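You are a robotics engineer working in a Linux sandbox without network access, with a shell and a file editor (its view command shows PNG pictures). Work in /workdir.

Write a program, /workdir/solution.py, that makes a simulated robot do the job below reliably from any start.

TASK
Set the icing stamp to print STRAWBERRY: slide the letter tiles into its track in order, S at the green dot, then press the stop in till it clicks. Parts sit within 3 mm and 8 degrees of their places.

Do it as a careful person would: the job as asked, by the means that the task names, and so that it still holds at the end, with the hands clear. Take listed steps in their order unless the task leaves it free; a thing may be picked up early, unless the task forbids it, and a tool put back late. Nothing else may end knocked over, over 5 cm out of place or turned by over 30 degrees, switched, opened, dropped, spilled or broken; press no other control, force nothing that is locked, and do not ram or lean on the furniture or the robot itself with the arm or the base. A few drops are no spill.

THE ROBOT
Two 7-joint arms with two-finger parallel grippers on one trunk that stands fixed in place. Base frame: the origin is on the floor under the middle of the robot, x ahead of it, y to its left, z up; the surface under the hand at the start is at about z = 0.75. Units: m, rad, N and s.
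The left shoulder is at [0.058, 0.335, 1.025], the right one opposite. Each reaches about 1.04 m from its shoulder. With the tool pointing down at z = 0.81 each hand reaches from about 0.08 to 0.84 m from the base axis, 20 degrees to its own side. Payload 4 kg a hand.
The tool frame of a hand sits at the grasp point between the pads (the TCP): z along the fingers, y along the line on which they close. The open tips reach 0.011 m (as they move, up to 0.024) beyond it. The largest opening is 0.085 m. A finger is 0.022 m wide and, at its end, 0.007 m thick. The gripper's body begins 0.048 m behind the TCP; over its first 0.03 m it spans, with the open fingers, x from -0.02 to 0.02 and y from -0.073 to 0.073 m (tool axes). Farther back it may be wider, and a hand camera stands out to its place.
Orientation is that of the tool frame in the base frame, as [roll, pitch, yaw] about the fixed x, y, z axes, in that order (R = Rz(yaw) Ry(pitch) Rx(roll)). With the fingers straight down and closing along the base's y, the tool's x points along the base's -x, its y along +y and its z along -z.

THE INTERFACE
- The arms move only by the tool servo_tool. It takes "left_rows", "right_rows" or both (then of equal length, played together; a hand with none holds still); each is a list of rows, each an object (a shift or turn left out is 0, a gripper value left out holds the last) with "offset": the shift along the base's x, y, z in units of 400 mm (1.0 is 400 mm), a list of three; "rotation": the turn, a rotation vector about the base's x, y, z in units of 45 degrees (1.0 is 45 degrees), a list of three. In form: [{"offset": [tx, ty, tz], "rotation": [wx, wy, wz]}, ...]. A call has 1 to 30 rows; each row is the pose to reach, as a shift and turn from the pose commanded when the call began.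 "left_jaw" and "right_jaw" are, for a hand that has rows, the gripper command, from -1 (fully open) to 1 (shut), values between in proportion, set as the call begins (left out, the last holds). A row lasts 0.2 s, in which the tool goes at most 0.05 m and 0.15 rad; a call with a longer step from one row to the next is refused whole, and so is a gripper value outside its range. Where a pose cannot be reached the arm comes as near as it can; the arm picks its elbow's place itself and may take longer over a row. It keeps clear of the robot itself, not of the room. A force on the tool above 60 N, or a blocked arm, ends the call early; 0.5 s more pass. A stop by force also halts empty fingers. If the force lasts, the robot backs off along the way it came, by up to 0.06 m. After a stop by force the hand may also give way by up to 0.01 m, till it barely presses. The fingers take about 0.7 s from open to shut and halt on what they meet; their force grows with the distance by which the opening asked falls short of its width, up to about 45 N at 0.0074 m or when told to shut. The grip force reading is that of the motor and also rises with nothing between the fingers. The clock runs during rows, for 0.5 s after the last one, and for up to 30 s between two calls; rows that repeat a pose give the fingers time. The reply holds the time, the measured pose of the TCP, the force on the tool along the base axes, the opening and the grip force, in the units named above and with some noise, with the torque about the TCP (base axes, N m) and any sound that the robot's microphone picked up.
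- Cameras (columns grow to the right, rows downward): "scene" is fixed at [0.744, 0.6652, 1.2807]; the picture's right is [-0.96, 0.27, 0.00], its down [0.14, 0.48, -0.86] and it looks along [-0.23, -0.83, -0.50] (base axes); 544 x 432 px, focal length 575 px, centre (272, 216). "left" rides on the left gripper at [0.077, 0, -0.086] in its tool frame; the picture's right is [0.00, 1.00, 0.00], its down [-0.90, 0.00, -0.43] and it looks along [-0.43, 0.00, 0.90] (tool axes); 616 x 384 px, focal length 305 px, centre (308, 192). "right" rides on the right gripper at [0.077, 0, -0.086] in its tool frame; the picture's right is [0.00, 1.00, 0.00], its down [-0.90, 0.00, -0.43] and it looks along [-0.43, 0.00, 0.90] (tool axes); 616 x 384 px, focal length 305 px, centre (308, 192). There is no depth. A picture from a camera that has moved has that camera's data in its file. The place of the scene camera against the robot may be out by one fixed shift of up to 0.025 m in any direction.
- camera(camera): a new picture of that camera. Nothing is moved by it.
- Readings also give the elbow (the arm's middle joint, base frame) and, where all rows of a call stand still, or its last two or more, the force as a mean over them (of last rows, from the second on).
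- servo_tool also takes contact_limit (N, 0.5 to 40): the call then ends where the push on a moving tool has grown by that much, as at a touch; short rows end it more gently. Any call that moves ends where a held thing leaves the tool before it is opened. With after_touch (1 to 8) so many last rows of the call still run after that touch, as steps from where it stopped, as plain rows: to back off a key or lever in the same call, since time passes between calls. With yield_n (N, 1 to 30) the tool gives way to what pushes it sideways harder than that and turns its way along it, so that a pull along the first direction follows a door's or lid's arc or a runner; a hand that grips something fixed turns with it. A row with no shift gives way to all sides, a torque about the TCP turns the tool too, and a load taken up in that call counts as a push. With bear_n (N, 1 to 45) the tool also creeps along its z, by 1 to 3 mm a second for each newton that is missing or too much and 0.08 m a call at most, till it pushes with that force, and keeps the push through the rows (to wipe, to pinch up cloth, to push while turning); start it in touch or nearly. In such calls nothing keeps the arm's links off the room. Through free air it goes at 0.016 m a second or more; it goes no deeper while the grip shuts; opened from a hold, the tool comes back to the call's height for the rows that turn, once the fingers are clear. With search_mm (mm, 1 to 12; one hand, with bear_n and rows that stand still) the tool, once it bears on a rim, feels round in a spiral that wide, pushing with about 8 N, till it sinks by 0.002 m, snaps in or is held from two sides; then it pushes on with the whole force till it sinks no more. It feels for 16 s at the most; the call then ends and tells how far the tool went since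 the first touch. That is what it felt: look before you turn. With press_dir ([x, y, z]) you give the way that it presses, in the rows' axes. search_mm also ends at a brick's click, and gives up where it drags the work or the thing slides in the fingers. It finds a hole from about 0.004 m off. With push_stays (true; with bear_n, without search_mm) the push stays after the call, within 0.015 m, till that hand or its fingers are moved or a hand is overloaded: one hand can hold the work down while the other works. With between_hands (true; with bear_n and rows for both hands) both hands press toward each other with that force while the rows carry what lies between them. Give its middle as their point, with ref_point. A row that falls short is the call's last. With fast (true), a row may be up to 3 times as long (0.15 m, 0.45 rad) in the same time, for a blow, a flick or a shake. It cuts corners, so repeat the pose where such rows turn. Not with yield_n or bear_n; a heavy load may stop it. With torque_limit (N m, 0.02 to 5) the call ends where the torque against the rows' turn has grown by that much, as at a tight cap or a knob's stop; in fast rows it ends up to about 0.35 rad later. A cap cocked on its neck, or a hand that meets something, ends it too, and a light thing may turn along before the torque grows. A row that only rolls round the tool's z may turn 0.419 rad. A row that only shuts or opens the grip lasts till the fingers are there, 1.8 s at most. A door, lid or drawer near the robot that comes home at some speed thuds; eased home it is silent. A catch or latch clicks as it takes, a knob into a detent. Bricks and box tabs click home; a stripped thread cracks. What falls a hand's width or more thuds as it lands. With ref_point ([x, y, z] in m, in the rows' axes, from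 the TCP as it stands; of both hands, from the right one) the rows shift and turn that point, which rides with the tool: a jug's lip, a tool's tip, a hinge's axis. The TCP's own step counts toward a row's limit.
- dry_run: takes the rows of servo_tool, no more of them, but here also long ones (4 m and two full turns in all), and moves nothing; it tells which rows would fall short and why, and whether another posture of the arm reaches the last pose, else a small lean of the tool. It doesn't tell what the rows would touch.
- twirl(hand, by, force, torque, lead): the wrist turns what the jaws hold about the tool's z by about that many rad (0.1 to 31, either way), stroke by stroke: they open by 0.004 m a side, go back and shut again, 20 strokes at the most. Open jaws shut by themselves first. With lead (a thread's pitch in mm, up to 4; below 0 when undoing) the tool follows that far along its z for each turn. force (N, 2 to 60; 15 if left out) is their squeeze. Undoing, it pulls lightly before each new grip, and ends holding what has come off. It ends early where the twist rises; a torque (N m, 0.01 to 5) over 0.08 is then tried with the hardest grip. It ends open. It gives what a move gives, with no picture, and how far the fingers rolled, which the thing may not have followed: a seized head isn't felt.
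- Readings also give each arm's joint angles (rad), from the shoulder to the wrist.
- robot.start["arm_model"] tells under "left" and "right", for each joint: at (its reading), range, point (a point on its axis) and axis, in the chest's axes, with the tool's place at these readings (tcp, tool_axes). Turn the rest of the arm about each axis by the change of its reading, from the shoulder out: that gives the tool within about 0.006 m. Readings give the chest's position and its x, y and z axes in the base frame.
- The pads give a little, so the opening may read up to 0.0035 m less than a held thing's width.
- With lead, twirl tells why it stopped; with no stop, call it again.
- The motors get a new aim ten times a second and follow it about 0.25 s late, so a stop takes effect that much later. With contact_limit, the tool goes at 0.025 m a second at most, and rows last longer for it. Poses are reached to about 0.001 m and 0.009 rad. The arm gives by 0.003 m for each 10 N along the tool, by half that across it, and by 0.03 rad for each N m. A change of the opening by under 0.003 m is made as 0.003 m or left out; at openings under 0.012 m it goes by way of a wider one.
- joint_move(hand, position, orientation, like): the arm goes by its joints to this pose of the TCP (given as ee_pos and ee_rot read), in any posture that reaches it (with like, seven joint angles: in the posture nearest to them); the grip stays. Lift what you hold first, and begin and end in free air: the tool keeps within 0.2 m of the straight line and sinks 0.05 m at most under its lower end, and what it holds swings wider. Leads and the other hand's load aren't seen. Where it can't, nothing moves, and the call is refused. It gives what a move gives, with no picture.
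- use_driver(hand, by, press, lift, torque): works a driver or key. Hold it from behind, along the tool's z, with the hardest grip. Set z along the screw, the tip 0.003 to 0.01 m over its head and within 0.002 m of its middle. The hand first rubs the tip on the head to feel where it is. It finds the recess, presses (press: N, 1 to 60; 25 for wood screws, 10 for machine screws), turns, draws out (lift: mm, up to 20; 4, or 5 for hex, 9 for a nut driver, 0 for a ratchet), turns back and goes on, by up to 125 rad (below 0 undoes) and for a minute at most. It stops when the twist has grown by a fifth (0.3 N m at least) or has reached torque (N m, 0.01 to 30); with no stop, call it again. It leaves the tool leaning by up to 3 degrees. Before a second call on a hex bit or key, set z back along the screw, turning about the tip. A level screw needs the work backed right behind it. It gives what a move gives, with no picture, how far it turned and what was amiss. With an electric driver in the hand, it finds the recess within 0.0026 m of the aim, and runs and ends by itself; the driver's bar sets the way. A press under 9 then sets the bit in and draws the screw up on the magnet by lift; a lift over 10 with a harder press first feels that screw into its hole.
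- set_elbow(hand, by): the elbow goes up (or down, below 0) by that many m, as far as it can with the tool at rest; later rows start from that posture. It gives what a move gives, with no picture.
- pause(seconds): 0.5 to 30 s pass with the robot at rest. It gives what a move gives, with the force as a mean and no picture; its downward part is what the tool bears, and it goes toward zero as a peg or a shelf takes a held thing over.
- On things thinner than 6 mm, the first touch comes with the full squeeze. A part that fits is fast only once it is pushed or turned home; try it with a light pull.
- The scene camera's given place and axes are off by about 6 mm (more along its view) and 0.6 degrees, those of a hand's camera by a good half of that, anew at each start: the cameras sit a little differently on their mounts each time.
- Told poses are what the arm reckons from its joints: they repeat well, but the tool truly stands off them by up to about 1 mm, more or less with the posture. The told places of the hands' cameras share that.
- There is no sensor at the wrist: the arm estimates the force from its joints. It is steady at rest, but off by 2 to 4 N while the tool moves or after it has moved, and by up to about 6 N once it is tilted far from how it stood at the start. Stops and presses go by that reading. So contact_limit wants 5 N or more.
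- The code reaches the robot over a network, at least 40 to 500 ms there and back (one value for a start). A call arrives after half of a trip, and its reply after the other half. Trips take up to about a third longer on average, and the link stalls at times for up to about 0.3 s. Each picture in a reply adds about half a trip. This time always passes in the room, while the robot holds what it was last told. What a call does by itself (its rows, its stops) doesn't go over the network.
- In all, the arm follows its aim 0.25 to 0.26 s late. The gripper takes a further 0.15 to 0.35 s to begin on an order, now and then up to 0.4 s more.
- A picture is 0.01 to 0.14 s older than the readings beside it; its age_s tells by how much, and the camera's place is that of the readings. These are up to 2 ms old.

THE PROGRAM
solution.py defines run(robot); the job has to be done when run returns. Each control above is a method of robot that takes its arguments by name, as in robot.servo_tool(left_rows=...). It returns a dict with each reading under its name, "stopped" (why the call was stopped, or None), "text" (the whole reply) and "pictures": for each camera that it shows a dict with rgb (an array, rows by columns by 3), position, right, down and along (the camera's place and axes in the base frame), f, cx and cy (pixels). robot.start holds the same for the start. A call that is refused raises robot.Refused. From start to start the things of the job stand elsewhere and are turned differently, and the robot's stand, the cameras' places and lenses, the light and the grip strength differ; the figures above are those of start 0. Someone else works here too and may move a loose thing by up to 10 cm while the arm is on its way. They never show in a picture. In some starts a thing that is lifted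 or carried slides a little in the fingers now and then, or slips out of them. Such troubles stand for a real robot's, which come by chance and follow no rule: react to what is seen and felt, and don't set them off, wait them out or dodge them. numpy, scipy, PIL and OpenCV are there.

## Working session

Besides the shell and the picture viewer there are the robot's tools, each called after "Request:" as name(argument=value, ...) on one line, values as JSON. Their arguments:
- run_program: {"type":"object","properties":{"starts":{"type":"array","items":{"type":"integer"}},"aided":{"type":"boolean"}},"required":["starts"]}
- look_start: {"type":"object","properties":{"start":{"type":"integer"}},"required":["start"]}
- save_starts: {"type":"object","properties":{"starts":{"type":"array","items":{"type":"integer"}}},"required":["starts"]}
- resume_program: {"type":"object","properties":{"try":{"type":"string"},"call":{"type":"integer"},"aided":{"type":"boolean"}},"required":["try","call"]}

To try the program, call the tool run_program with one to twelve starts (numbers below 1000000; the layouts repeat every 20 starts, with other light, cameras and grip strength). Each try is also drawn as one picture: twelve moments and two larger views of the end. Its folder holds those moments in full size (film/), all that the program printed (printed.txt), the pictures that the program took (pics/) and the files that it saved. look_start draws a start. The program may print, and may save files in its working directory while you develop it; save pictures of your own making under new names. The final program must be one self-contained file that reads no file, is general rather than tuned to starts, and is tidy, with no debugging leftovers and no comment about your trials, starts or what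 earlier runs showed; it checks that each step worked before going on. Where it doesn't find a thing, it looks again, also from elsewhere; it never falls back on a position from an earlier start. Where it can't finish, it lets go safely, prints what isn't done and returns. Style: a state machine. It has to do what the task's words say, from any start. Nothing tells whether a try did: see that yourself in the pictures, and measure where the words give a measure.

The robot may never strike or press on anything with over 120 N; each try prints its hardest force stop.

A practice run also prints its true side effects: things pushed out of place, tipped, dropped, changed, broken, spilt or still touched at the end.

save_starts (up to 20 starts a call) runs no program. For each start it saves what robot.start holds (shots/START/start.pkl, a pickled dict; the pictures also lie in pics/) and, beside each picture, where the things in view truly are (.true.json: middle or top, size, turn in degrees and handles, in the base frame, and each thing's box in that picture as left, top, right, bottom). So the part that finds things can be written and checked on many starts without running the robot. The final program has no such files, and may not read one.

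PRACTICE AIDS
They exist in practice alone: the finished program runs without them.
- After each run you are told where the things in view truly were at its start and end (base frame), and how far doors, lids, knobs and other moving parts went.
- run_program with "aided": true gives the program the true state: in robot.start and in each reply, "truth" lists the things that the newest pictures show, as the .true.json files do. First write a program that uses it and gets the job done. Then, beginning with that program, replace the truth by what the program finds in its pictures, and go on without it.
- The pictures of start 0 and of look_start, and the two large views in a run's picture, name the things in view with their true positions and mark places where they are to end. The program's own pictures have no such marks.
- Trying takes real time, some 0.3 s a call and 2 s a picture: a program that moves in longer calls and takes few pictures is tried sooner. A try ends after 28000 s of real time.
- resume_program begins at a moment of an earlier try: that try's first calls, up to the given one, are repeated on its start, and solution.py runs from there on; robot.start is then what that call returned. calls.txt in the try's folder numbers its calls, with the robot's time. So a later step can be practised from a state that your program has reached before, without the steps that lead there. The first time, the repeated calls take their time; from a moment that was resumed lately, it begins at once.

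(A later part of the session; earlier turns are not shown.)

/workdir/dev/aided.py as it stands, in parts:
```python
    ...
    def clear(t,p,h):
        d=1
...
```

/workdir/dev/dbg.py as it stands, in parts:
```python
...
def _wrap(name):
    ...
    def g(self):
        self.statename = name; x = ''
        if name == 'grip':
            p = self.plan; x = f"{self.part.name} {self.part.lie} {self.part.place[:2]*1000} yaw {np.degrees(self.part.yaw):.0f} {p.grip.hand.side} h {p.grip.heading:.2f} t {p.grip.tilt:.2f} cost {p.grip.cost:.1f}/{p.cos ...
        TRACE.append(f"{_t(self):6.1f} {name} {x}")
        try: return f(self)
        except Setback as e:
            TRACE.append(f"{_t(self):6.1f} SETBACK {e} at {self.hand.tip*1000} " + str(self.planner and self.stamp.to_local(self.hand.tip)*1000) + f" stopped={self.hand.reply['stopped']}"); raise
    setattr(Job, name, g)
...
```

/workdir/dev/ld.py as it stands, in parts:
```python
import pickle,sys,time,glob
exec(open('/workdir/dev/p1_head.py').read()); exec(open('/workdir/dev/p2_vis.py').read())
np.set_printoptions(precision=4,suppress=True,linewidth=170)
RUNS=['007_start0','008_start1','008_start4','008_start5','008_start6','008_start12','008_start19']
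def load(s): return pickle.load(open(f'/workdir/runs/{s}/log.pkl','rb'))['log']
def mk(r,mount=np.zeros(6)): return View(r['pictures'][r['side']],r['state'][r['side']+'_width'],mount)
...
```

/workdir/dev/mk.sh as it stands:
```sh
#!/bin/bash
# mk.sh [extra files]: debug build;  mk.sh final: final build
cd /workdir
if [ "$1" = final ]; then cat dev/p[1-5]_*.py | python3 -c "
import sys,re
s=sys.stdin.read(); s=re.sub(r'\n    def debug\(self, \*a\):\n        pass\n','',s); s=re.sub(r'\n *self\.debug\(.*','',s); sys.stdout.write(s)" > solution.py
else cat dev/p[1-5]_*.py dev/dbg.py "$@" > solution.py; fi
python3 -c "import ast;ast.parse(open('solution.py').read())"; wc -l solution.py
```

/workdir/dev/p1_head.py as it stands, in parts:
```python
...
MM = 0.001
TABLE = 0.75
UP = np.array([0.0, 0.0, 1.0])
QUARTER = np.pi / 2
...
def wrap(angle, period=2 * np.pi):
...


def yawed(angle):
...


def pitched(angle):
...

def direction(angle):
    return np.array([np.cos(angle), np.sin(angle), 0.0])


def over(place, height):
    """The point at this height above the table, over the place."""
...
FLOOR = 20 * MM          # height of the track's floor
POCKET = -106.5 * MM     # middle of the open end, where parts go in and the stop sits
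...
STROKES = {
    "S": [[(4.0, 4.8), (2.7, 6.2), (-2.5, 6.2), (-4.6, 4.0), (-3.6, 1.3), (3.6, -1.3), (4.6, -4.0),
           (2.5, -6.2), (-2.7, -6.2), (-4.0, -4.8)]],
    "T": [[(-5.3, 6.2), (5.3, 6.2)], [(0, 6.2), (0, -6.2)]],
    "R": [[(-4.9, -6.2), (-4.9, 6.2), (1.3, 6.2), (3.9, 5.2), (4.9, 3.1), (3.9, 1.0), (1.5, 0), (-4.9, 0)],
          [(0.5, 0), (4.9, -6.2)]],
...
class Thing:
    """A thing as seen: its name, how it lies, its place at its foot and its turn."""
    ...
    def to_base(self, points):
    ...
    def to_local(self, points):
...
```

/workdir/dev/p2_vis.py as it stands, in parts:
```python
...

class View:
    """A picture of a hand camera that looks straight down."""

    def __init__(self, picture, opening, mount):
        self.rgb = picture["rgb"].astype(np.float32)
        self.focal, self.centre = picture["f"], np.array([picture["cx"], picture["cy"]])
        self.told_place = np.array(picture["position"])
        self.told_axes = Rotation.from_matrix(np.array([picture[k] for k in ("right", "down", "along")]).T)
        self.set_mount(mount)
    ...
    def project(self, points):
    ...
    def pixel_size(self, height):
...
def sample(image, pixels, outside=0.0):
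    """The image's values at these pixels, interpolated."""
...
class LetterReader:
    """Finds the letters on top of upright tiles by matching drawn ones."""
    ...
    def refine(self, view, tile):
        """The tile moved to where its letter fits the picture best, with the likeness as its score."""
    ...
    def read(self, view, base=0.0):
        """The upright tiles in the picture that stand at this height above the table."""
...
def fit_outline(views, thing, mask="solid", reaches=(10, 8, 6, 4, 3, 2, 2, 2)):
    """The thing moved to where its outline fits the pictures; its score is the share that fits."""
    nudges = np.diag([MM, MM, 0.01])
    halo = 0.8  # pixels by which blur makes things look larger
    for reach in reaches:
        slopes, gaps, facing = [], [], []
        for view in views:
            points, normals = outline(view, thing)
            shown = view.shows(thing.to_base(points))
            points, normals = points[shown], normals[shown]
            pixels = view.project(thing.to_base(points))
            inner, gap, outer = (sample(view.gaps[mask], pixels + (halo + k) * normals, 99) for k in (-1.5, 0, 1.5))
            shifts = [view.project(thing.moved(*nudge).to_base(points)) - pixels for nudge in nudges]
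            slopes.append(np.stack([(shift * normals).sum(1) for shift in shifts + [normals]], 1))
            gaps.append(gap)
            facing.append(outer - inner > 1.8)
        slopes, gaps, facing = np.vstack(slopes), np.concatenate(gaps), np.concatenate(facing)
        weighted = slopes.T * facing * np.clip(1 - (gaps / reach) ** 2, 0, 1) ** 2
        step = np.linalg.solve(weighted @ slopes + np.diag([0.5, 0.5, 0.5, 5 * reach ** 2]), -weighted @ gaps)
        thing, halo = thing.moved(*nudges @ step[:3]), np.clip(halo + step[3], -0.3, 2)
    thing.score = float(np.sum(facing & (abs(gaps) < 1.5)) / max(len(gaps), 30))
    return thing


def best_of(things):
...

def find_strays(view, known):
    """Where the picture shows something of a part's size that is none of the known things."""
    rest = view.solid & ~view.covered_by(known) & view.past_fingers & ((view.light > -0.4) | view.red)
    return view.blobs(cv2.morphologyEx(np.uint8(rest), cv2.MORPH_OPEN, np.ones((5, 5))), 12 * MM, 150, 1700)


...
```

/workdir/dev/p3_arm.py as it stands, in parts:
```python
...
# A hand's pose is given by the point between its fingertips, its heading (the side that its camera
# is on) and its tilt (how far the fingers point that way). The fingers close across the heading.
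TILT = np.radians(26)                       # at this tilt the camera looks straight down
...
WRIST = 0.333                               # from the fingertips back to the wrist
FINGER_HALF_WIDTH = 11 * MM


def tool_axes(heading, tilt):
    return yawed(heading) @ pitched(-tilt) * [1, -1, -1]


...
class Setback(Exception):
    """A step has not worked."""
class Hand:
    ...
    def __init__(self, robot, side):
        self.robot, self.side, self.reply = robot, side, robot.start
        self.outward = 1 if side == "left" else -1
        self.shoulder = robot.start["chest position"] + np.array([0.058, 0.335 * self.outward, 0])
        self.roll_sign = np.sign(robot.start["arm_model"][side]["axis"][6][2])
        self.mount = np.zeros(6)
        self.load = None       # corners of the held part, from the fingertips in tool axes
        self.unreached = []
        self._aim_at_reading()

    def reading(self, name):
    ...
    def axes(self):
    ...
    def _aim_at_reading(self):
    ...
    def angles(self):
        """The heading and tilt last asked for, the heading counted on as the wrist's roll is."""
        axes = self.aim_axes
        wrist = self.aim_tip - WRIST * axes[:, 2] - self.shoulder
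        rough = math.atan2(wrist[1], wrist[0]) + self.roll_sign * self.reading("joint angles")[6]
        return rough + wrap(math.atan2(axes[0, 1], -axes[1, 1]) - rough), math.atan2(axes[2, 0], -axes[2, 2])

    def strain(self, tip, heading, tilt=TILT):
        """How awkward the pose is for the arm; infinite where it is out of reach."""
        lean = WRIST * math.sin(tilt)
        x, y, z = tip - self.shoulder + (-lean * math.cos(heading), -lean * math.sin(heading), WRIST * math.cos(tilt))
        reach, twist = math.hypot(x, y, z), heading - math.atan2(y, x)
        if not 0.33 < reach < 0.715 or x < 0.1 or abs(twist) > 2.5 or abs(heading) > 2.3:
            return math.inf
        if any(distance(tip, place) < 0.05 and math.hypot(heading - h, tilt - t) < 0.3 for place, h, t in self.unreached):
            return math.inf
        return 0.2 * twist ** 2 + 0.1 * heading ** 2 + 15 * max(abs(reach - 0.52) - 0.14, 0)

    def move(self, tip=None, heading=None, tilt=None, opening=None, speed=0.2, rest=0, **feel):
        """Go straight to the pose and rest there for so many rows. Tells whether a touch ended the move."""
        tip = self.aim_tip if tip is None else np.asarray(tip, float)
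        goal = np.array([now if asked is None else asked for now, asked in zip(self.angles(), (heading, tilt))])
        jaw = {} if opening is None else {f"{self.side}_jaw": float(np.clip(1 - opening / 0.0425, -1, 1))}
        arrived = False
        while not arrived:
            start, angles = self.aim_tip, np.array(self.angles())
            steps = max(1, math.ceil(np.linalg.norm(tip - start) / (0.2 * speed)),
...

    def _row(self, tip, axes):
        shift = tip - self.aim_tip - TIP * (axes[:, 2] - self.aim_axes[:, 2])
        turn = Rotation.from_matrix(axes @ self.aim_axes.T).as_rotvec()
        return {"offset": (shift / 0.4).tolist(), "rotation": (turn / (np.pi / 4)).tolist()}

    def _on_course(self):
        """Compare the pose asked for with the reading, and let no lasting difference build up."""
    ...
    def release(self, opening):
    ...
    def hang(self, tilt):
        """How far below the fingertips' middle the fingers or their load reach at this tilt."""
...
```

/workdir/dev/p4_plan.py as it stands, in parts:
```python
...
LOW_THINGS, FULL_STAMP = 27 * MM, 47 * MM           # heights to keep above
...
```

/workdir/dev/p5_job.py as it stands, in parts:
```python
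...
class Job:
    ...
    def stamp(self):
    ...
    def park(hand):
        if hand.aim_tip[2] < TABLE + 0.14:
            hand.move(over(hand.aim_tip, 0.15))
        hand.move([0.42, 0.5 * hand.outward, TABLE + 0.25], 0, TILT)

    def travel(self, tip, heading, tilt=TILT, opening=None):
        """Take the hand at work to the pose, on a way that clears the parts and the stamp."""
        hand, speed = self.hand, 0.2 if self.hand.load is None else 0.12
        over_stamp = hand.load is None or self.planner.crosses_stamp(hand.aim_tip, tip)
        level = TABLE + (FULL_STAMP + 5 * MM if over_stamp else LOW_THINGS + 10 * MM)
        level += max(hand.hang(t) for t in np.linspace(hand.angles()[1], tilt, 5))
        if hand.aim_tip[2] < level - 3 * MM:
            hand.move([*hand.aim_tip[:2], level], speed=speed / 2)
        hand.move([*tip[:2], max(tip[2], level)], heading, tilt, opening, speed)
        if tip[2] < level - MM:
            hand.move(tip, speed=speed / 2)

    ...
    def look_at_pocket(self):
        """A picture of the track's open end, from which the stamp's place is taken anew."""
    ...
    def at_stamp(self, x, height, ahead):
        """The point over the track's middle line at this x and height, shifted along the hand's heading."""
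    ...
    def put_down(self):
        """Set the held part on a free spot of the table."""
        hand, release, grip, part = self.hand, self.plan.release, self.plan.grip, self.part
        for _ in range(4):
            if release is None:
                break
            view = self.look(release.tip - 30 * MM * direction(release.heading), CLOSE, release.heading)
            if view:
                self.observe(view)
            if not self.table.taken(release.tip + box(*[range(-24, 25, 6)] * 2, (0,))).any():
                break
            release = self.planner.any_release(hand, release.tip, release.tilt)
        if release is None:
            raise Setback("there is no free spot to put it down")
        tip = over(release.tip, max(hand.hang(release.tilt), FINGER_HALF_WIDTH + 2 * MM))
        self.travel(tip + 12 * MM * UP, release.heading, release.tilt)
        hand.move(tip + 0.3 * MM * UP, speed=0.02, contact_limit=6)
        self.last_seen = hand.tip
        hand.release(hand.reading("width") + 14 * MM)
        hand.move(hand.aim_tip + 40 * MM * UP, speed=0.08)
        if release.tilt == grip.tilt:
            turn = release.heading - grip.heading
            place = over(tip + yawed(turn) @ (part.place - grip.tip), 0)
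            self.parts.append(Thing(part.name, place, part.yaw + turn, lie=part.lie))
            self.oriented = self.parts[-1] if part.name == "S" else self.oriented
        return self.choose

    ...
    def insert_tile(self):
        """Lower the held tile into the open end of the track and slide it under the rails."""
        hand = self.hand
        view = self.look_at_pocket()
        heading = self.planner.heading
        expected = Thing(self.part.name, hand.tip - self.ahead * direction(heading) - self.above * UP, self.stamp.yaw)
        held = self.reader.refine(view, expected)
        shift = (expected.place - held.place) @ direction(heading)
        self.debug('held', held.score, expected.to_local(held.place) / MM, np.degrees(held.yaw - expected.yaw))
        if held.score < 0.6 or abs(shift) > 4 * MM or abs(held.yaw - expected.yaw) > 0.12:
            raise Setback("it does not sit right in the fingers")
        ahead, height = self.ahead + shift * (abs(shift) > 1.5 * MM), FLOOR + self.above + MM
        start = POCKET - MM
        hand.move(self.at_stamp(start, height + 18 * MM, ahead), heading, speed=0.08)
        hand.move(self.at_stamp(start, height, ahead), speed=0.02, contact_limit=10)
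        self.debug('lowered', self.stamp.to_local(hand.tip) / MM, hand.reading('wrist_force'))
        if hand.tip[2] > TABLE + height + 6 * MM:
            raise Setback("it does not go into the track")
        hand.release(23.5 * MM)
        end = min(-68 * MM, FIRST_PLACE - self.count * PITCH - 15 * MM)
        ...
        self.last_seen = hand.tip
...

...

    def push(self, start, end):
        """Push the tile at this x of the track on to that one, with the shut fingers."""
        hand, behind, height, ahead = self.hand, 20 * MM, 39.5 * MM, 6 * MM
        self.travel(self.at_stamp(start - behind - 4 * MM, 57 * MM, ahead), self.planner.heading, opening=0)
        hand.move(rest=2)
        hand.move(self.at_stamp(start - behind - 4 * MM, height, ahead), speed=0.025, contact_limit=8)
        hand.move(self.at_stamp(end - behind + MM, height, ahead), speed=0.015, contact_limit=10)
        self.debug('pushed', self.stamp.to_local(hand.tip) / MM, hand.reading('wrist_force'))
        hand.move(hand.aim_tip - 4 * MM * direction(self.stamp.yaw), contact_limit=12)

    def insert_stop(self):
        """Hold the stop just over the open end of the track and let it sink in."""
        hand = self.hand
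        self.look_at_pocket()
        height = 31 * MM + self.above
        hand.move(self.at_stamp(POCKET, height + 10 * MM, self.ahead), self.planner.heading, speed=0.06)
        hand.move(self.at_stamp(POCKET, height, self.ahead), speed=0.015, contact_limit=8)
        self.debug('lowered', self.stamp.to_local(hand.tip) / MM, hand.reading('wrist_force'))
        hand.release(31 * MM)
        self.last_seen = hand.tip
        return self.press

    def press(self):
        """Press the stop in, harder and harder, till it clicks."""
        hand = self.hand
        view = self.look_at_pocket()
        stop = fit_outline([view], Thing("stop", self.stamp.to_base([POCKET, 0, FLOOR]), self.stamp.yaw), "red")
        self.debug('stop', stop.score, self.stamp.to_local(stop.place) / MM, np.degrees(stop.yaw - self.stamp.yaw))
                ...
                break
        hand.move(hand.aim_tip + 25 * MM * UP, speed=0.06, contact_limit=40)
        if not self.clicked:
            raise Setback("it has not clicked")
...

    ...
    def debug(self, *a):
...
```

```bash
cd /workdir && grep -n -B12 -A14 "does not go into" runs/009_start4/trace.txt | grep -vE "choose|recover" | cut -c1-170; grep -E "held|pushed|lowered" runs/009_start4/trace.txt | tail -22 | cut -c1-100; grep " row " runs/009_start4/trace.txt | tail -6 | cut -c1-130
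```

```text
274- 562.5 SETBACK the left arm has not reached its pose at [681.29  73.99 805.78] [  -1.26 -135.45   55.78] stopped=None
276- 562.5 put_down 
277- 564.3   pic 79
279- 571.1 inspect 
280- 574.3   pic 80
281- 574.3 grip R upright [672.44  75.15] yaw 160 left h -1.92 t 0.45 cost 1.2/1.2
282- 579.8 insert_tile 
283- 586.8   pic 81
284- 586.8   held 0.95 [ 0.77 -1.44  0.  ] 1.28
285- 590.9   lowered [-107.71    2.57   45.15] [1.0, 0.3, 1.1]
286: 590.9 SETBACK it does not go into the track at [816.85 183.02 795.15] [-107.71    2.57   45.15] stopped=stopped in row 5 (left hand): the force on the tool changed b
288- 590.9 put_down 
289- 595.3   pic 82
291- 602.2 inspect 
292- 603.7   pic 83
293- 603.7 grip R upright [746.46 174.13] yaw 270 left h -0.01 t 0.45 cost 0.0/0.0
294- 609.7 insert_tile 
295- 611.9   pic 84
296- 611.9   held 0.94 [0.14 0.08 0.  ] 1.64
297- 614.9   lowered [-108.1     1.96   38.08] [-0.5, 2.1, -0.3]
298- 619.2   slid [-76.14   3.53  38.06] [-0.2, 2.2, 1.3]
299- 619.9 check_row 
300- 622.4   pic 85
 151.2   held 0.92 [0.54 0.35 0.  ] 1.83
 154.1   lowered [-108.08    2.49   38.98] [-0.8, 0.4, 1.1]
 171.5   held 0.96 [0.59 0.09 0.  ] 0.29
 174.5   lowered [-107.59    2.27   37.7 ] [0.2, 0.2, 0.6]
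 298.5   held 0.94 [0.49 0.33 0.  ] -0.91
 301.5   lowered [-107.95    1.67   38.06] [0.8, 0.4, 0.2]
 323.2   held 0.95 [ 1.05 -1.34  0.  ] 0.19
 326.4   lowered [-108.12    2.7    38.18] [-0.4, 1.6, -0.3]
 422.6   held 0.94 [0.3  0.78 0.  ] -0.68
 425.6   lowered [-107.96    1.43   38.26] [0.3, -0.1, 0.9]
 510.9   held 0.93 [0.35 0.19 0.  ] 0.77
 514.0   lowered [-107.44    2.98   38.58] [0.3, 1.1, 1.0]
 586.8   held 0.95 [ 0.77 -1.44  0.  ] 1.28
 590.9   lowered [-107.71    2.57   45.15] [1.0, 0.3, 1.1]
 611.9   held 0.94 [0.14 0.08 0.  ] 1.64
 614.9   lowered [-108.1     1.96   38.08] [-0.5, 2.1, -0.3]
 629.1   pushed [-81.36   6.55  39.9 ] [-1.1, 4.3, -0.3]
 670.1   held 0.93 [ 0.89 -1.31  0.  ] 0.46
 673.4   lowered [-107.97    1.     37.78] [0.2, 0.6, 0.7]
 687.0   pushed [-99.62   5.7   41.2 ] [1.0, 3.8, 3.1]
 695.1   pushed [-100.53    5.96   40.39] [-0.1, 2.9, 1.1]
 755.7   lowered [-105.92    2.25   48.59] [-1.4, 0.5, 0.6]
 622.4   row [('E', ([-21.6,   0.3]), 3), ('R', ([-41.7,   0.3]), 3), ('R', ([-77.5,   0.1]), 0)]
 632.5   row [('E', ([-21.2,   0.4]), 3), ('R', ([-41.3,   0.4]), 3), ('R', ([-61.1,   0.3]), 3)]
 680.4   row [('R', ([-41. ,   0.5]), 3), ('R', ([-60.8,   0.5]), 3), ('Y', ([-96.9,   0. ]), -1)]
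 690.0   row [('R', ([-41.3,   0.4]), 3), ('R', ([-61.1,   0.4]), 3), ('Y', ([-84.,  -0.]), 0)]
 698.0   row [('R', ([-41.2,   0.5]), 3), ('R', ([-61. ,   0.5]), 3), ('Y', ([-81.2,   0.3]), 2)]
 777.3   row [('S', ([98.9,  0.8]), -1), ('T', ([78.8,  0.2]), 0), ('R', ([58.8,  0.3]), 0), ('A', ([38.8,  0.3]), 0), ('W', ([18.
```

```bash
cd /workdir && python3 - <<'E'
s=open('dev/p2_vis.py').read()
s=s.replace('''def find_strays(''','''def front_edge_shift(view, part, side):
    """How far the edge of a held part's foot at -y (-1) or +y (1) lies beyond its expected place, or None."""
    shifts = np.arange(-5, 5.1, 0.25)
    grid = np.array([[(x, side * (13 + shift), 2) for x in range(-6, 7)] for shift in shifts]) * MM
    pixels = view.project(part.to_base(grid))
    profile = np.stack([sample(view.rgb[..., colour], pixels).mean(1) for colour in range(3)], 1)
    change = np.linalg.norm(np.gradient(profile, shifts, axis=0), axis=1)
    peaks = (change == ndimage.maximum_filter1d(change, 5)) & (change > max(0.5 * change.max(), 15))
    if not peaks.any():
        return None
    return MM * np.average(shifts, weights=change ** 2 * (abs(shifts - shifts[peaks][-1]) < 0.8))


def find_strays(''')
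open('dev/p2_vis.py','w').write(s)
E
cat > dev/t7.py <<'E'
exec(open('/workdir/dev/ld.py').read())
rd=LetterReader(); MO=pickle.load(open('dev/mounts.pkl','rb')); ims=[]
for s in RUNS+['009_start4']:
    L=load(s); out=[]
    for r in L:
        st=r['state']; sd=r['side']
        if sd!=L[0]['side'] or r['tag'] not in('stamp','insert_tile','insert_stop') or not 0.017<st[sd+'_width']<0.028 or st[sd+'_grip_force']<15: continue
        v=mk(r,r.get('mount',MO.get(s))); R=Rotation.from_euler('xyz',st[sd+'_ee_rot']).as_matrix(); tip=st[sd+'_ee_pos']+0.0235*R[:,2]; h=math.atan2(R[0,1],-R[1,1])
        e=Thing('x',tip-0.002*direction(h)-0.0175*UP,h-QUARTER); f=front_edge_shift(v,e,1)
        if st[sd+'_width']>0.023: out.append(f'[stop {f*1000:.1f}]'); ims.append(v.rgb[180:300,248:368]); continue
        b=best_of(rd.refine(v,Thing(n,e.place,e.yaw+k)) for n in STROKES for k in (0,np.pi))
        out.append(f'{b.name}{b.score:.2f} {e.to_local(b.place)[1]*1000:.1f}/{f*1000 if f else 99:.1f}')
    print(s,' | '.join(out))
grid([cv2.resize(i,None,fx=2,fy=2).astype(np.uint8) for i in ims],6)
E
python3 dev/t7.py
```

```text
007_start0 S0.86 1.4/1.4 | T0.97 1.1/0.7 | R0.91 0.6/0.3 | A0.91 0.9/0.5 | W0.85 1.9/1.8 | B0.93 0.3/0.2 | E0.90 1.1/1.2 | R0.92 0.6/0.3 | R0.90 0.8/0.5 | Y0.94 1.3/0.8 | [stop -1.2]
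008_start1 S0.90 0.6/0.3 | T0.96 0.1/-0.4 | R0.74 0.7/0.3 | A0.93 0.3/-0.2 | W0.86 1.6/0.9 | E0.82 1.2/0.9 | E0.80 0.8/0.1 | R0.82 1.0/0.9 | R0.87 0.4/-0.2 | [stop 0.5]
008_start4 S0.93 -1.7/-1.6 | T0.91 0.2/0.4 | R0.94 0.2/0.5 | A0.94 -0.3/-0.2 | W0.92 0.8/1.1 | B0.92 -0.2/0.1 | E0.91 -0.1/0.5 | R0.94 0.1/0.3 | R0.96 1.4/1.6 | Y0.93 -0.4/0.2 | [stop -1.6]
008_start5 S0.88 1.3/1.3 | T0.90 0.8/1.1 | R0.84 0.0/0.5 | A0.90 0.4/0.5 | W0.81 0.2/0.4 | B0.76 0.1/0.1 | E0.79 0.4/0.5 | R0.81 -0.3/0.1 | R0.86 -0.2/0.1 | Y0.89 -0.8/-0.6 | [stop 1.1]
008_start6 S0.83 1.0/1.4 | T0.86 0.2/0.3 | R0.77 0.6/0.6 | A0.76 0.3/0.5 | W0.72 0.8/0.6 | B0.77 0.6/1.1 | E0.80 1.6/1.9 | R0.78 0.9/1.2 | R0.78 1.1/1.4 | Y0.77 1.0/0.8 | [stop 1.3]
008_start12 S0.93 1.0/0.8 | T0.97 0.5/0.1 | R0.84 0.6/0.6 | A0.92 0.6/0.4 | W0.89 0.8/0.8
008_start19 S0.94 0.6/-0.1 | T0.95 1.6/-4.1 | R0.95 -0.1/0.3 | A0.96 -0.8/-0.7 | W0.93 0.1/0.4 | B0.93 -0.6/-4.5 | E0.92 0.5/0.2 | R0.96 -1.1/-0.8 | R0.94 -1.2/-0.8 | Y0.96 -0.0/0.2 | [stop 0.7]
009_start4 S0.93 -1.5/-1.0 | T0.93 -0.1/-0.4 | R0.92 0.0/-0.9 | A0.96 -0.0/-0.2 | W0.94 0.6/0.8 | B0.95 -1.8/-1.8 | E0.94 1.0/1.0 | R0.93 -0.1/-0.3 | R0.95 -1.6/-2.8 | R0.94 0.2/0.1 | Y0.93 -0.7/-0.2 | [stop -3.5]
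```

View /workdir/pics/z.png

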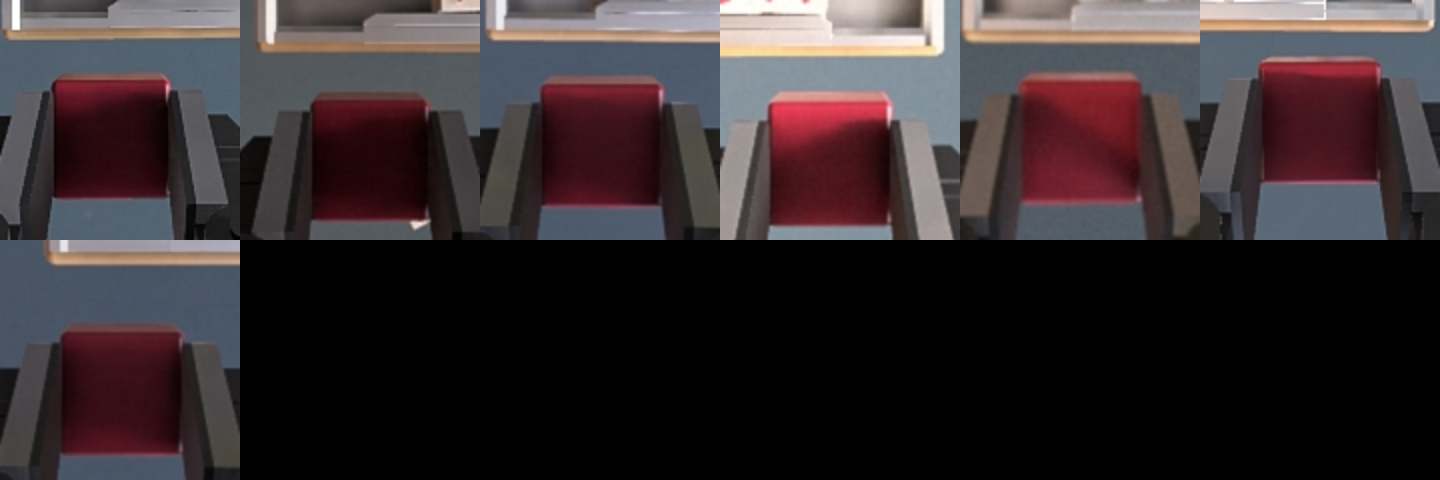

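```bash
cd /workdir && python3 - <<'E'
s=open('dev/p2_vis.py').read()
old=s[s.index('def front_edge_shift'):s.index('def find_strays')]
s=s.replace(old,'''def front_edge_shift(view, place, heading):
    """How far ahead of this place a held part's foot is, going by its front edge against the table."""
    edge = place + np.array([(13, y, 1) for y in range(-6, 7)]) * MM @ yawed(heading).T
    gap = np.median(sample(view.gaps["solid"], view.project(edge)))
    return -(gap + HALO) * view.pixel_size(place[2] - TABLE)


''')
s=s.replace('''    halo = 0.8  # pixels by which blur makes things look larger
''','''    halo = HALO
''').replace('''class View:''','''HALO = 0.8  # pixels by which blur makes things look larger


class View:''')
open('dev/p2_vis.py','w').write(s)

s=open('dev/p1_head.py').read()
s=s.replace('''def direction(''','''def rolled(angle):
    c, s = math.cos(angle), math.sin(angle)
    return np.array([[1, 0, 0], [0, c, -s], [0, s, c]])


def direction(''')
open('dev/p1_head.py','w').write(s)

s=open('dev/p3_arm.py').read()
s=s.replace('''# is on) and its tilt (how far the fingers point that way). The fingers close across the heading.''','''# is on), its tilt (how far the fingers point that way) and its roll (how far they point to the left).
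# The fingers close across the heading.''')
s=s.replace('''def tool_axes(heading, tilt):
    return yawed(heading) @ pitched(-tilt) * [1, -1, -1]''','''def tool_axes(heading, tilt, roll=0.0):
    return yawed(heading) @ rolled(roll) @ pitched(-tilt) * [1, -1, -1]''')
s=s.replace('''FINGER_HALF_WIDTH = 11 * MM
''','''UPPER_ARM, FOREARM = 0.42, 0.314
FINGER_HALF_WIDTH = 11 * MM
''')
s=s.replace('''        """The heading and tilt last asked for, the heading counted on as the wrist's roll is."""''','''        """The heading, tilt and roll last asked for, the heading counted on as the last joint's angle is."""''')
s=s.replace('''        return rough + wrap(math.atan2(axes[0, 1], -axes[1, 1]) - rough), math.atan2(axes[2, 0], -axes[2, 2])
''','''        heading = rough + wrap(math.atan2(axes[0, 1], -axes[1, 1]) - rough)
        return np.array([heading, math.atan2(axes[2, 0], -axes[2, 2]), math.asin(-axes[2, 1])])
''')
s=s.replace('''            return math.inf
        if any(''','''            return math.inf
        bend = math.acos((UPPER_ARM ** 2 + reach ** 2 - FOREARM ** 2) / (2 * UPPER_ARM * reach))
        if math.acos(z / reach) - bend < 0.3:  # with the upper arm near upright the shoulder would flip over
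            return math.inf
        if any(''')
s=s.replace("self.roll_sign","self.twist_sign")
old=s[s.index('    def move('):s.index('    def _row(')]
new='''    def move(self, tip=None, heading=None, tilt=None, opening=None, roll=0.0, speed=0.2, rest=0, **feel):
        """Go straight to the pose and rest there for so many rows; with a contact limit, only up to a touch."""
        tip = self.aim_tip if tip is None else np.asarray(tip, float)
        goal = np.array([now if new is None else new for now, new in zip(self.angles(), (heading, tilt, roll))])
        jaw = {} if opening is None else {f"{self.side}_jaw": float(np.clip(1 - opening / 0.0425, -1, 1))}
        arrived = False
        while not arrived:
            start, angles = self.aim_tip, self.angles()
            steps = max(1, math.ceil(np.linalg.norm(tip - start) / (0.2 * speed)),
                        math.ceil(np.linalg.norm(goal - angles) / (0.13 if self.load is None else 0.1)))
            poses = [(start + (tip - start) * k / steps, tool_axes(*angles + (goal - angles) * k / steps))
                     for k in range(1, min(steps, 20) + 1)]
            arrived = len(poses) == steps
            if self._servo(poses + poses[-1:] * rest * arrived, **jaw, **feel):
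                return
            if not feel and not self._on_course():
                self.unreached.append((tip, *goal[:2]))
                raise Setback(f"the {self.side} arm has not reached its pose")

    def rise(self, height):
        """Go straight up till the fingertips are this high above the table, also after a hard push."""
        for _ in range(5):
            missing = TABLE + height - self.tip[2]
            if missing < 3 * MM:
                return
            steps = math.ceil(missing / (0.2 * (0.1 if self.load is None else 0.06)))
            self._servo([(self.aim_tip + UP * missing * k / steps, self.aim_axes) for k in range(1, steps + 1)])
            self._on_course()
        raise Setback(f"the {self.side} hand does not come up")

    def _servo(self, poses, **options):
        """One call of the servo tool. Tells whether a touch ended it."""
        self.reply = self.robot.servo_tool(**{f"{self.side}_rows": [self._row(*pose) for pose in poses]}, **options)
        self.aim_tip, self.aim_axes = poses[-1]
        stopped = self.reply["stopped"] or ""
        if stopped or "bear_n" in options:
            self._aim_at_reading()
        if self.load is not None and (self.reading("width") < 10 * MM or "left the tool" in stopped):
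            self.load = None
            raise Setback("it has slipped out of the fingers")
        if stopped and "contact_limit" not in options:
            raise Setback(f"the {self.side} arm was stopped: {stopped}")
        return bool(stopped)

    def reset_posture(self):
        """If the shoulder has flipped over, go back by the joints to the posture of the start."""
        joints = self.reading("joint angles")
        if joints[1] < 0.05 or abs(joints[0]) > 2.4 or abs(joints[2]) > 2.4:
            like = [*self.robot.start[f"{self.side}_joint angles"][:6], 0]
            self.reply = self.robot.joint_move(hand=self.side, position=self.reading("ee_pos"),
                                               orientation=self.reading("ee_rot"), like=like)
            self._aim_at_reading()
            self.unreached.clear()

'''
s=s.replace(old,new)
open('dev/p3_arm.py','w').write(s)

s=open('dev/p5_job.py').read()
s=s.replace('''        if hand.aim_tip[2] < TABLE + 0.14:
            hand.move(over(hand.aim_tip, 0.15))
        hand.move([0.42, 0.5 * hand.outward, TABLE + 0.25], 0, TILT)
''','''        hand.rise(0.12)
        hand.move([0.43, 0.57 * hand.outward, TABLE + 0.22], 0, 0)
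''')
s=s.replace('''        level = TABLE + (FULL_STAMP + 5 * MM if over_stamp else LOW_THINGS + 10 * MM)
        level += max(hand.hang(t) for t in np.linspace(hand.angles()[1], tilt, 5))
        if hand.aim_tip[2] < level - 3 * MM:
            hand.move([*hand.aim_tip[:2], level], speed=speed / 2)
        hand.move([*tip[:2], max(tip[2], level)], heading, tilt, opening, speed)
        if tip[2] < level - MM:
''','''        level = FULL_STAMP + 6 * MM if over_stamp else LOW_THINGS + 10 * MM
        level += max(hand.hang(t) for t in np.linspace(hand.angles()[1], tilt, 5))
        hand.rise(level)
        hand.move(over(tip, max(tip[2] - TABLE, level)), heading, tilt, opening, speed=speed)
        if tip[2] - TABLE < level - MM:
''')
s=s.replace('''        hand.move(hand.aim_tip + 40 * MM * UP, speed=0.08)
''','''        hand.rise(FULL_STAMP + 10 * MM)
''')
old=s[s.index('        shift = (expected.place - held.place)'):s.index('        hand.release(23.5 * MM)')]
new='''        shift = (held.place - expected.place) @ direction(heading)
        at_foot = front_edge_shift(view, expected.place, heading)
        self.debug('held', held.score, expected.to_local(held.place)[0] / MM, shift / MM, at_foot / MM, np.degrees(held.yaw - expected.yaw))
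        if held.score < 0.55 or abs(shift) > 4 * MM or abs(held.yaw - expected.yaw) > 0.12:
            raise Setback("it does not sit right in the fingers")
        ahead = self.ahead - (at_foot if abs(at_foot - shift) < 1.5 * MM else shift)
        start, height = POCKET - MM, FLOOR + self.above + MM
        hand.move(self.at_stamp(start, height + 18 * MM, ahead), heading, speed=0.08)
        for ahead in ahead + np.array([0, 1.2, -1.2]) * MM:
            hand.move(self.at_stamp(start, height, ahead), speed=0.02, contact_limit=8)
            self.debug('lowered', self.stamp.to_local(hand.tip) / MM, hand.reading('wrist_force'))
            if hand.tip[2] - TABLE < height + 5 * MM:
                break
            hand.rise(height + 14 * MM)
        else:
            raise Setback("it does not go into the track")
'''
s=s.replace(old,new)
old=s[s.index('    def push('):s.index('    def press(')]
new='''    def push(self, start, end):
        """Push the tile at this x of the track on to that one, low down, with the shut fingers' corner."""
        hand, behind, height, ahead = self.hand, 18 * MM, 39 * MM, 9 * MM
        roll = -self.planner.side * np.radians(18)
        self.travel(self.at_stamp(start - behind - 4 * MM, 60 * MM, ahead), self.planner.heading, opening=0)
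        hand.move(roll=roll, rest=1)
        hand.move(self.at_stamp(start - behind - 4 * MM, height, ahead), roll=roll, speed=0.025, contact_limit=8)
        hand.move(self.at_stamp(end - behind + 0.5 * MM, height, ahead), roll=roll, speed=0.015, contact_limit=10)
        self.debug('pushed', self.stamp.to_local(hand.tip) / MM, hand.reading('wrist_force'))
        hand.move(hand.aim_tip - 4 * MM * direction(self.stamp.yaw), roll=roll, contact_limit=12)

    def insert_stop(self):
        """Hold the stop just over the open end of the track and let it sink in."""
        hand = self.hand
        view = self.look_at_pocket()
        heading = self.planner.heading
        shift = front_edge_shift(view, hand.tip - self.ahead * direction(heading) - self.above * UP, heading)
        self.debug('held', shift / MM)
        ahead, height = self.ahead - shift * (abs(shift) < 3 * MM), 31 * MM + self.above
        hand.move(self.at_stamp(POCKET, height + 10 * MM, ahead), heading, speed=0.06)
        hand.move(self.at_stamp(POCKET, height, ahead), speed=0.015, contact_limit=8)
        self.debug('lowered', self.stamp.to_local(hand.tip) / MM, hand.reading('wrist_force'))
        hand.release(31 * MM)
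        self.last_seen = hand.tip
        return self.press

'''
s=s.replace(old,new)
s=s.replace('''        hand.move(hand.aim_tip + 25 * MM * UP, speed=0.06, contact_limit=40)
''','''        hand.rise(70 * MM)
''')
s=s.replace('''        self.last_seen = hand.tip
        return self.choose

    def give_up''','''        self.last_seen = hand.tip
        if hand.unreached:
            self.park(hand)
            hand.reset_posture()
        return self.choose

    def give_up''')
open('dev/p5_job.py','w').write(s)

s=open('dev/t7.py').read().replace("f=front_edge_shift(v,e,1)","f=front_edge_shift(v,e.place,h)")
open('dev/t7.py','w').write(s)
s=open('dev/dbg.py').read().replace('''+ f" stopped={self.hand.reply['stopped']}")''','''+ f" j={self.hand.reading('joint angles')} stopped={self.hand.reply['stopped']}")''')
open('dev/dbg.py','w').write(s)
E
python3 dev/t7.py; dev/mk.sh
```

```text
007_start0 S0.86 1.4/1.4 | T0.97 1.1/0.7 | R0.91 0.6/0.3 | A0.91 0.9/0.5 | W0.85 1.9/1.8 | B0.93 0.3/0.2 | E0.90 1.1/1.2 | R0.92 0.6/0.3 | R0.90 0.8/0.5 | Y0.94 1.3/0.7 | [stop 0.4]
008_start1 S0.90 0.6/0.4 | T0.96 0.1/-0.2 | R0.74 0.7/0.9 | A0.93 0.3/0.3 | W0.86 1.6/1.0 | E0.82 1.2/0.9 | E0.80 0.8/0.2 | R0.82 1.0/0.8 | R0.87 0.4/-0.1 | [stop 0.6]
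008_start4 S0.93 -1.7/-1.7 | T0.91 0.2/0.1 | R0.94 0.2/0.5 | A0.94 -0.3/-0.2 | W0.92 0.8/1.1 | B0.92 -0.2/0.1 | E0.91 -0.1/0.2 | R0.94 0.1/0.3 | R0.96 1.4/1.5 | Y0.93 -0.4/0.1 | [stop 0.4]
008_start5 S0.88 1.3/1.0 | T0.90 0.8/0.6 | R0.84 0.0/-0.1 | A0.90 0.4/-0.1 | W0.81 0.2/-0.1 | B0.76 0.1/-0.3 | E0.79 0.4/-0.2 | R0.81 -0.3/-0.3 | R0.86 -0.2/-0.3 | Y0.89 -0.8/-0.8 | [stop 1.1]
008_start6 S0.83 1.0/1.4 | T0.86 0.2/0.5 | R0.77 0.6/0.7 | A0.76 0.3/0.2 | W0.72 0.8/0.7 | B0.77 0.6/1.3 | E0.80 1.6/1.9 | R0.78 0.9/1.5 | R0.78 1.1/1.3 | Y0.77 1.0/0.7 | [stop 1.7]
008_start12 S0.93 1.0/0.9 | T0.97 0.5/0.4 | R0.84 0.6/0.6 | A0.92 0.6/0.4 | W0.89 0.8/0.9
008_start19 S0.94 0.6/-0.5 | T0.95 1.6/0.4 | R0.95 -0.1/-0.1 | A0.96 -0.8/-0.7 | W0.93 0.1/0.1 | B0.93 -0.6/-0.7 | E0.92 0.5/0.4 | R0.96 -1.1/-1.2 | R0.94 -1.2/-0.8 | Y0.96 -0.0/-0.2 | [stop 0.6]
009_start4 S0.93 -1.5/-1.5 | T0.93 -0.1/-0.1 | R0.92 0.0/-0.1 | A0.96 -0.0/-0.2 | W0.94 0.6/0.4 | B0.95 -1.8/-2.2 | E0.94 1.0/0.9 | R0.93 -0.1/-0.2 | R0.95 -1.6/-2.0 | R0.94 0.2/0.4 | Y0.93 -0.7/-0.4 | [stop -1.6]
1313 solution.py
```

Request:
run_program(starts=[4,12], aided=true)

```text
start 4: the program ran to its end; ended at 449 s after 317 calls; force stops 0; side effects: none; picture: runs/010_start4/film.png
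truly, at the start (base frame, m): icing stamp middle [0.818, 0.076, 0.767], turned -89.0 degrees; letter s tile middle [0.636, 0.142, 0.762], turned 178.0 degrees; letter t tile middle [0.55, 0.165, 0.762], turned -116.0 degrees; letter r tile middle [0.706, 0.087, 0.762], turned 55.0 degrees; letter a tile middle [0.752, 0.223, 0.762], turned -102.0 degrees; letter w tile middle [0.702, -0.025, 0.762], turned -62.0 degrees; letter b tile middle [0.546, 0.216, 0.762], turned 168.0 degrees; letter e tile middle [0.634, 0.067, 0.762], turned -88.0 degrees; letter r tile middle [0.539, 0.073, 0.762], turned -70.0 degrees; letter r tile middle [0.699, 0.167, 0.762], turned -58.0 degrees; letter y tile middle [0.615, 0.015, 0.762], turned 71.0 degrees; end stop middle [0.575, -0.107, 0.76], turned 39.0 degrees; icing spatula middle [0.859, -0.095, 0.764], turned 2.0 degrees; icing scraper middle [0.658, 0.3, 0.756], turned -82.0 degrees
truly, at the end (base frame, m): icing stamp middle [0.818, 0.076, 0.767], turned -89.0 degrees; letter s tile middle [0.82, -0.022, 0.782], turned -86.0 degrees; letter t tile middle [0.82, -0.002, 0.782], turned -86.0 degrees; letter r tile middle [0.817, 0.137, 0.782], turned -86.0 degrees; letter a tile middle [0.819, 0.038, 0.782], turned -86.0 degrees; letter w tile middle [0.819, 0.058, 0.782], turned -86.0 degrees; letter b tile middle [0.818, 0.077, 0.782], turned -86.0 degrees; letter e tile middle [0.818, 0.097, 0.782], turned -86.0 degrees; letter r tile middle [0.818, 0.117, 0.782], turned -86.0 degrees; letter r tile middle [0.819, 0.018, 0.782], turned -86.0 degrees; letter y tile middle [0.817, 0.157, 0.782], turned -86.0 degrees; end stop middle [0.817, 0.182, 0.781], turned 91.0 degrees; side plate middle [0.7, 0.6, 0.76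], turned -90.0 degrees; icing scraper middle [0.658, 0.3, 0.756], turned -82.0 degrees
truly, parts that move: front carrier clip turns from 0 (shut) to 168 (open) degrees: 166 at the start, 166 to 166 on the way, 166 at the end
Setback with R: the fingers did not close on it
Setback with R: it is no longer where it was
The track reads STRAWBERR from the green dot, and the stop has clicked.
clock 449.0 pics 63

start 12: the program ran to its end; ended at 617 s after 318 calls; force stops 0; side effects: none; picture: runs/010_start12/film.png
truly, at the start (base frame, m): icing stamp middle [0.687, -0.013, 0.767], turned -89.0 degrees; letter s tile middle [0.634, -0.025, 0.762], turned -90.0 degrees; letter t tile middle [0.59, 0.023, 0.762], turned -40.0 degrees; letter r tile middle [0.611, -0.172, 0.762], turned 130.0 degrees; letter a tile middle [0.748, -0.058, 0.762], turned -102.0 degrees; letter w tile middle [0.553, -0.084, 0.762], turned 162.0 degrees; letter b tile middle [0.541, 0.051, 0.762], turned 26.0 degrees; letter e tile middle [0.616, -0.084, 0.762], turned -66.0 degrees; letter r tile middle [0.535, -0.03, 0.762], turned 94.0 degrees; letter r tile middle [0.741, 0.003, 0.762], turned -98.0 degrees; letter y tile middle [0.534, -0.195, 0.762], turned -19.0 degrees; end stop middle [0.559, -0.135, 0.76], turned 99.0 degrees; icing scraper middle [0.658, 0.2, 0.756], turned -82.0 degrees; strawberry middle [0.691, 0.457, 0.767], turned 172.0 degrees; strawberry middle [0.66, 0.502, 0.77], turned -80.0 degrees; strawberry puree jug middle [0.835, 0.365, 0.8], turned -30.0 degrees
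truly, at the end (base frame, m): icing stamp middle [0.685, -0.013, 0.767], turned -89.0 degrees; letter s tile middle [0.687, -0.079, 0.782], turned -86.0 degrees; letter t tile middle [0.686, -0.059, 0.782], turned -86.0 degrees; letter r tile middle [0.686, -0.039, 0.782], turned -86.0 degrees; letter a tile middle [0.685, -0.019, 0.782], turned -86.0 degrees; letter w tile middle [0.685, 0.001, 0.782], turned -86.0 degrees; letter b tile middle [0.684, 0.021, 0.782], turned -86.0 degrees; letter e tile middle [0.684, 0.057, 0.782], turned -88.0 degrees; letter r tile middle [0.439, -0.087, 0.761], turned -130.0 degrees; letter r tile middle [0.741, 0.003, 0.762], turned -98.0 degrees; letter y tile middle [0.534, -0.195, 0.762], turned -19.0 degrees; end stop middle [0.559, -0.135, 0.76], turned 99.0 degrees; icing scraper middle [0.658, 0.2, 0.756], turned -82.0 degrees; icing spatula middle [0.859, -0.195, 0.764], turned 2.0 degrees
truly, parts that move: front carrier clip turns from 0 (shut) to 168 (open) degrees: 166 at the start, 166 to 166 on the way, 166 at the end
Setback with R: it has slipped out of the fingers
Setback with R: it has slipped out of the fingers
Setback with R: the left arm has not reached its pose
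Setback with R: the left arm has not reached its pose
Setback with R: the left arm has not reached its pose
Setback with R: the left arm has not reached its pose
Setback with R: the left arm has not reached its pose
Setback with R: the left arm has not reached its pose
Setback with R: the right arm has not reached its pose
Setback with R: the left arm has not reached its pose
Setback with R: the left arm has not reached its pose
Setback with R: the left arm has not reached its pose
Setback with R: the left arm has not reached its pose
Not done: the track holds STRAWBE; the rest and the stop are missing.
clock 616.4 pics 73
```

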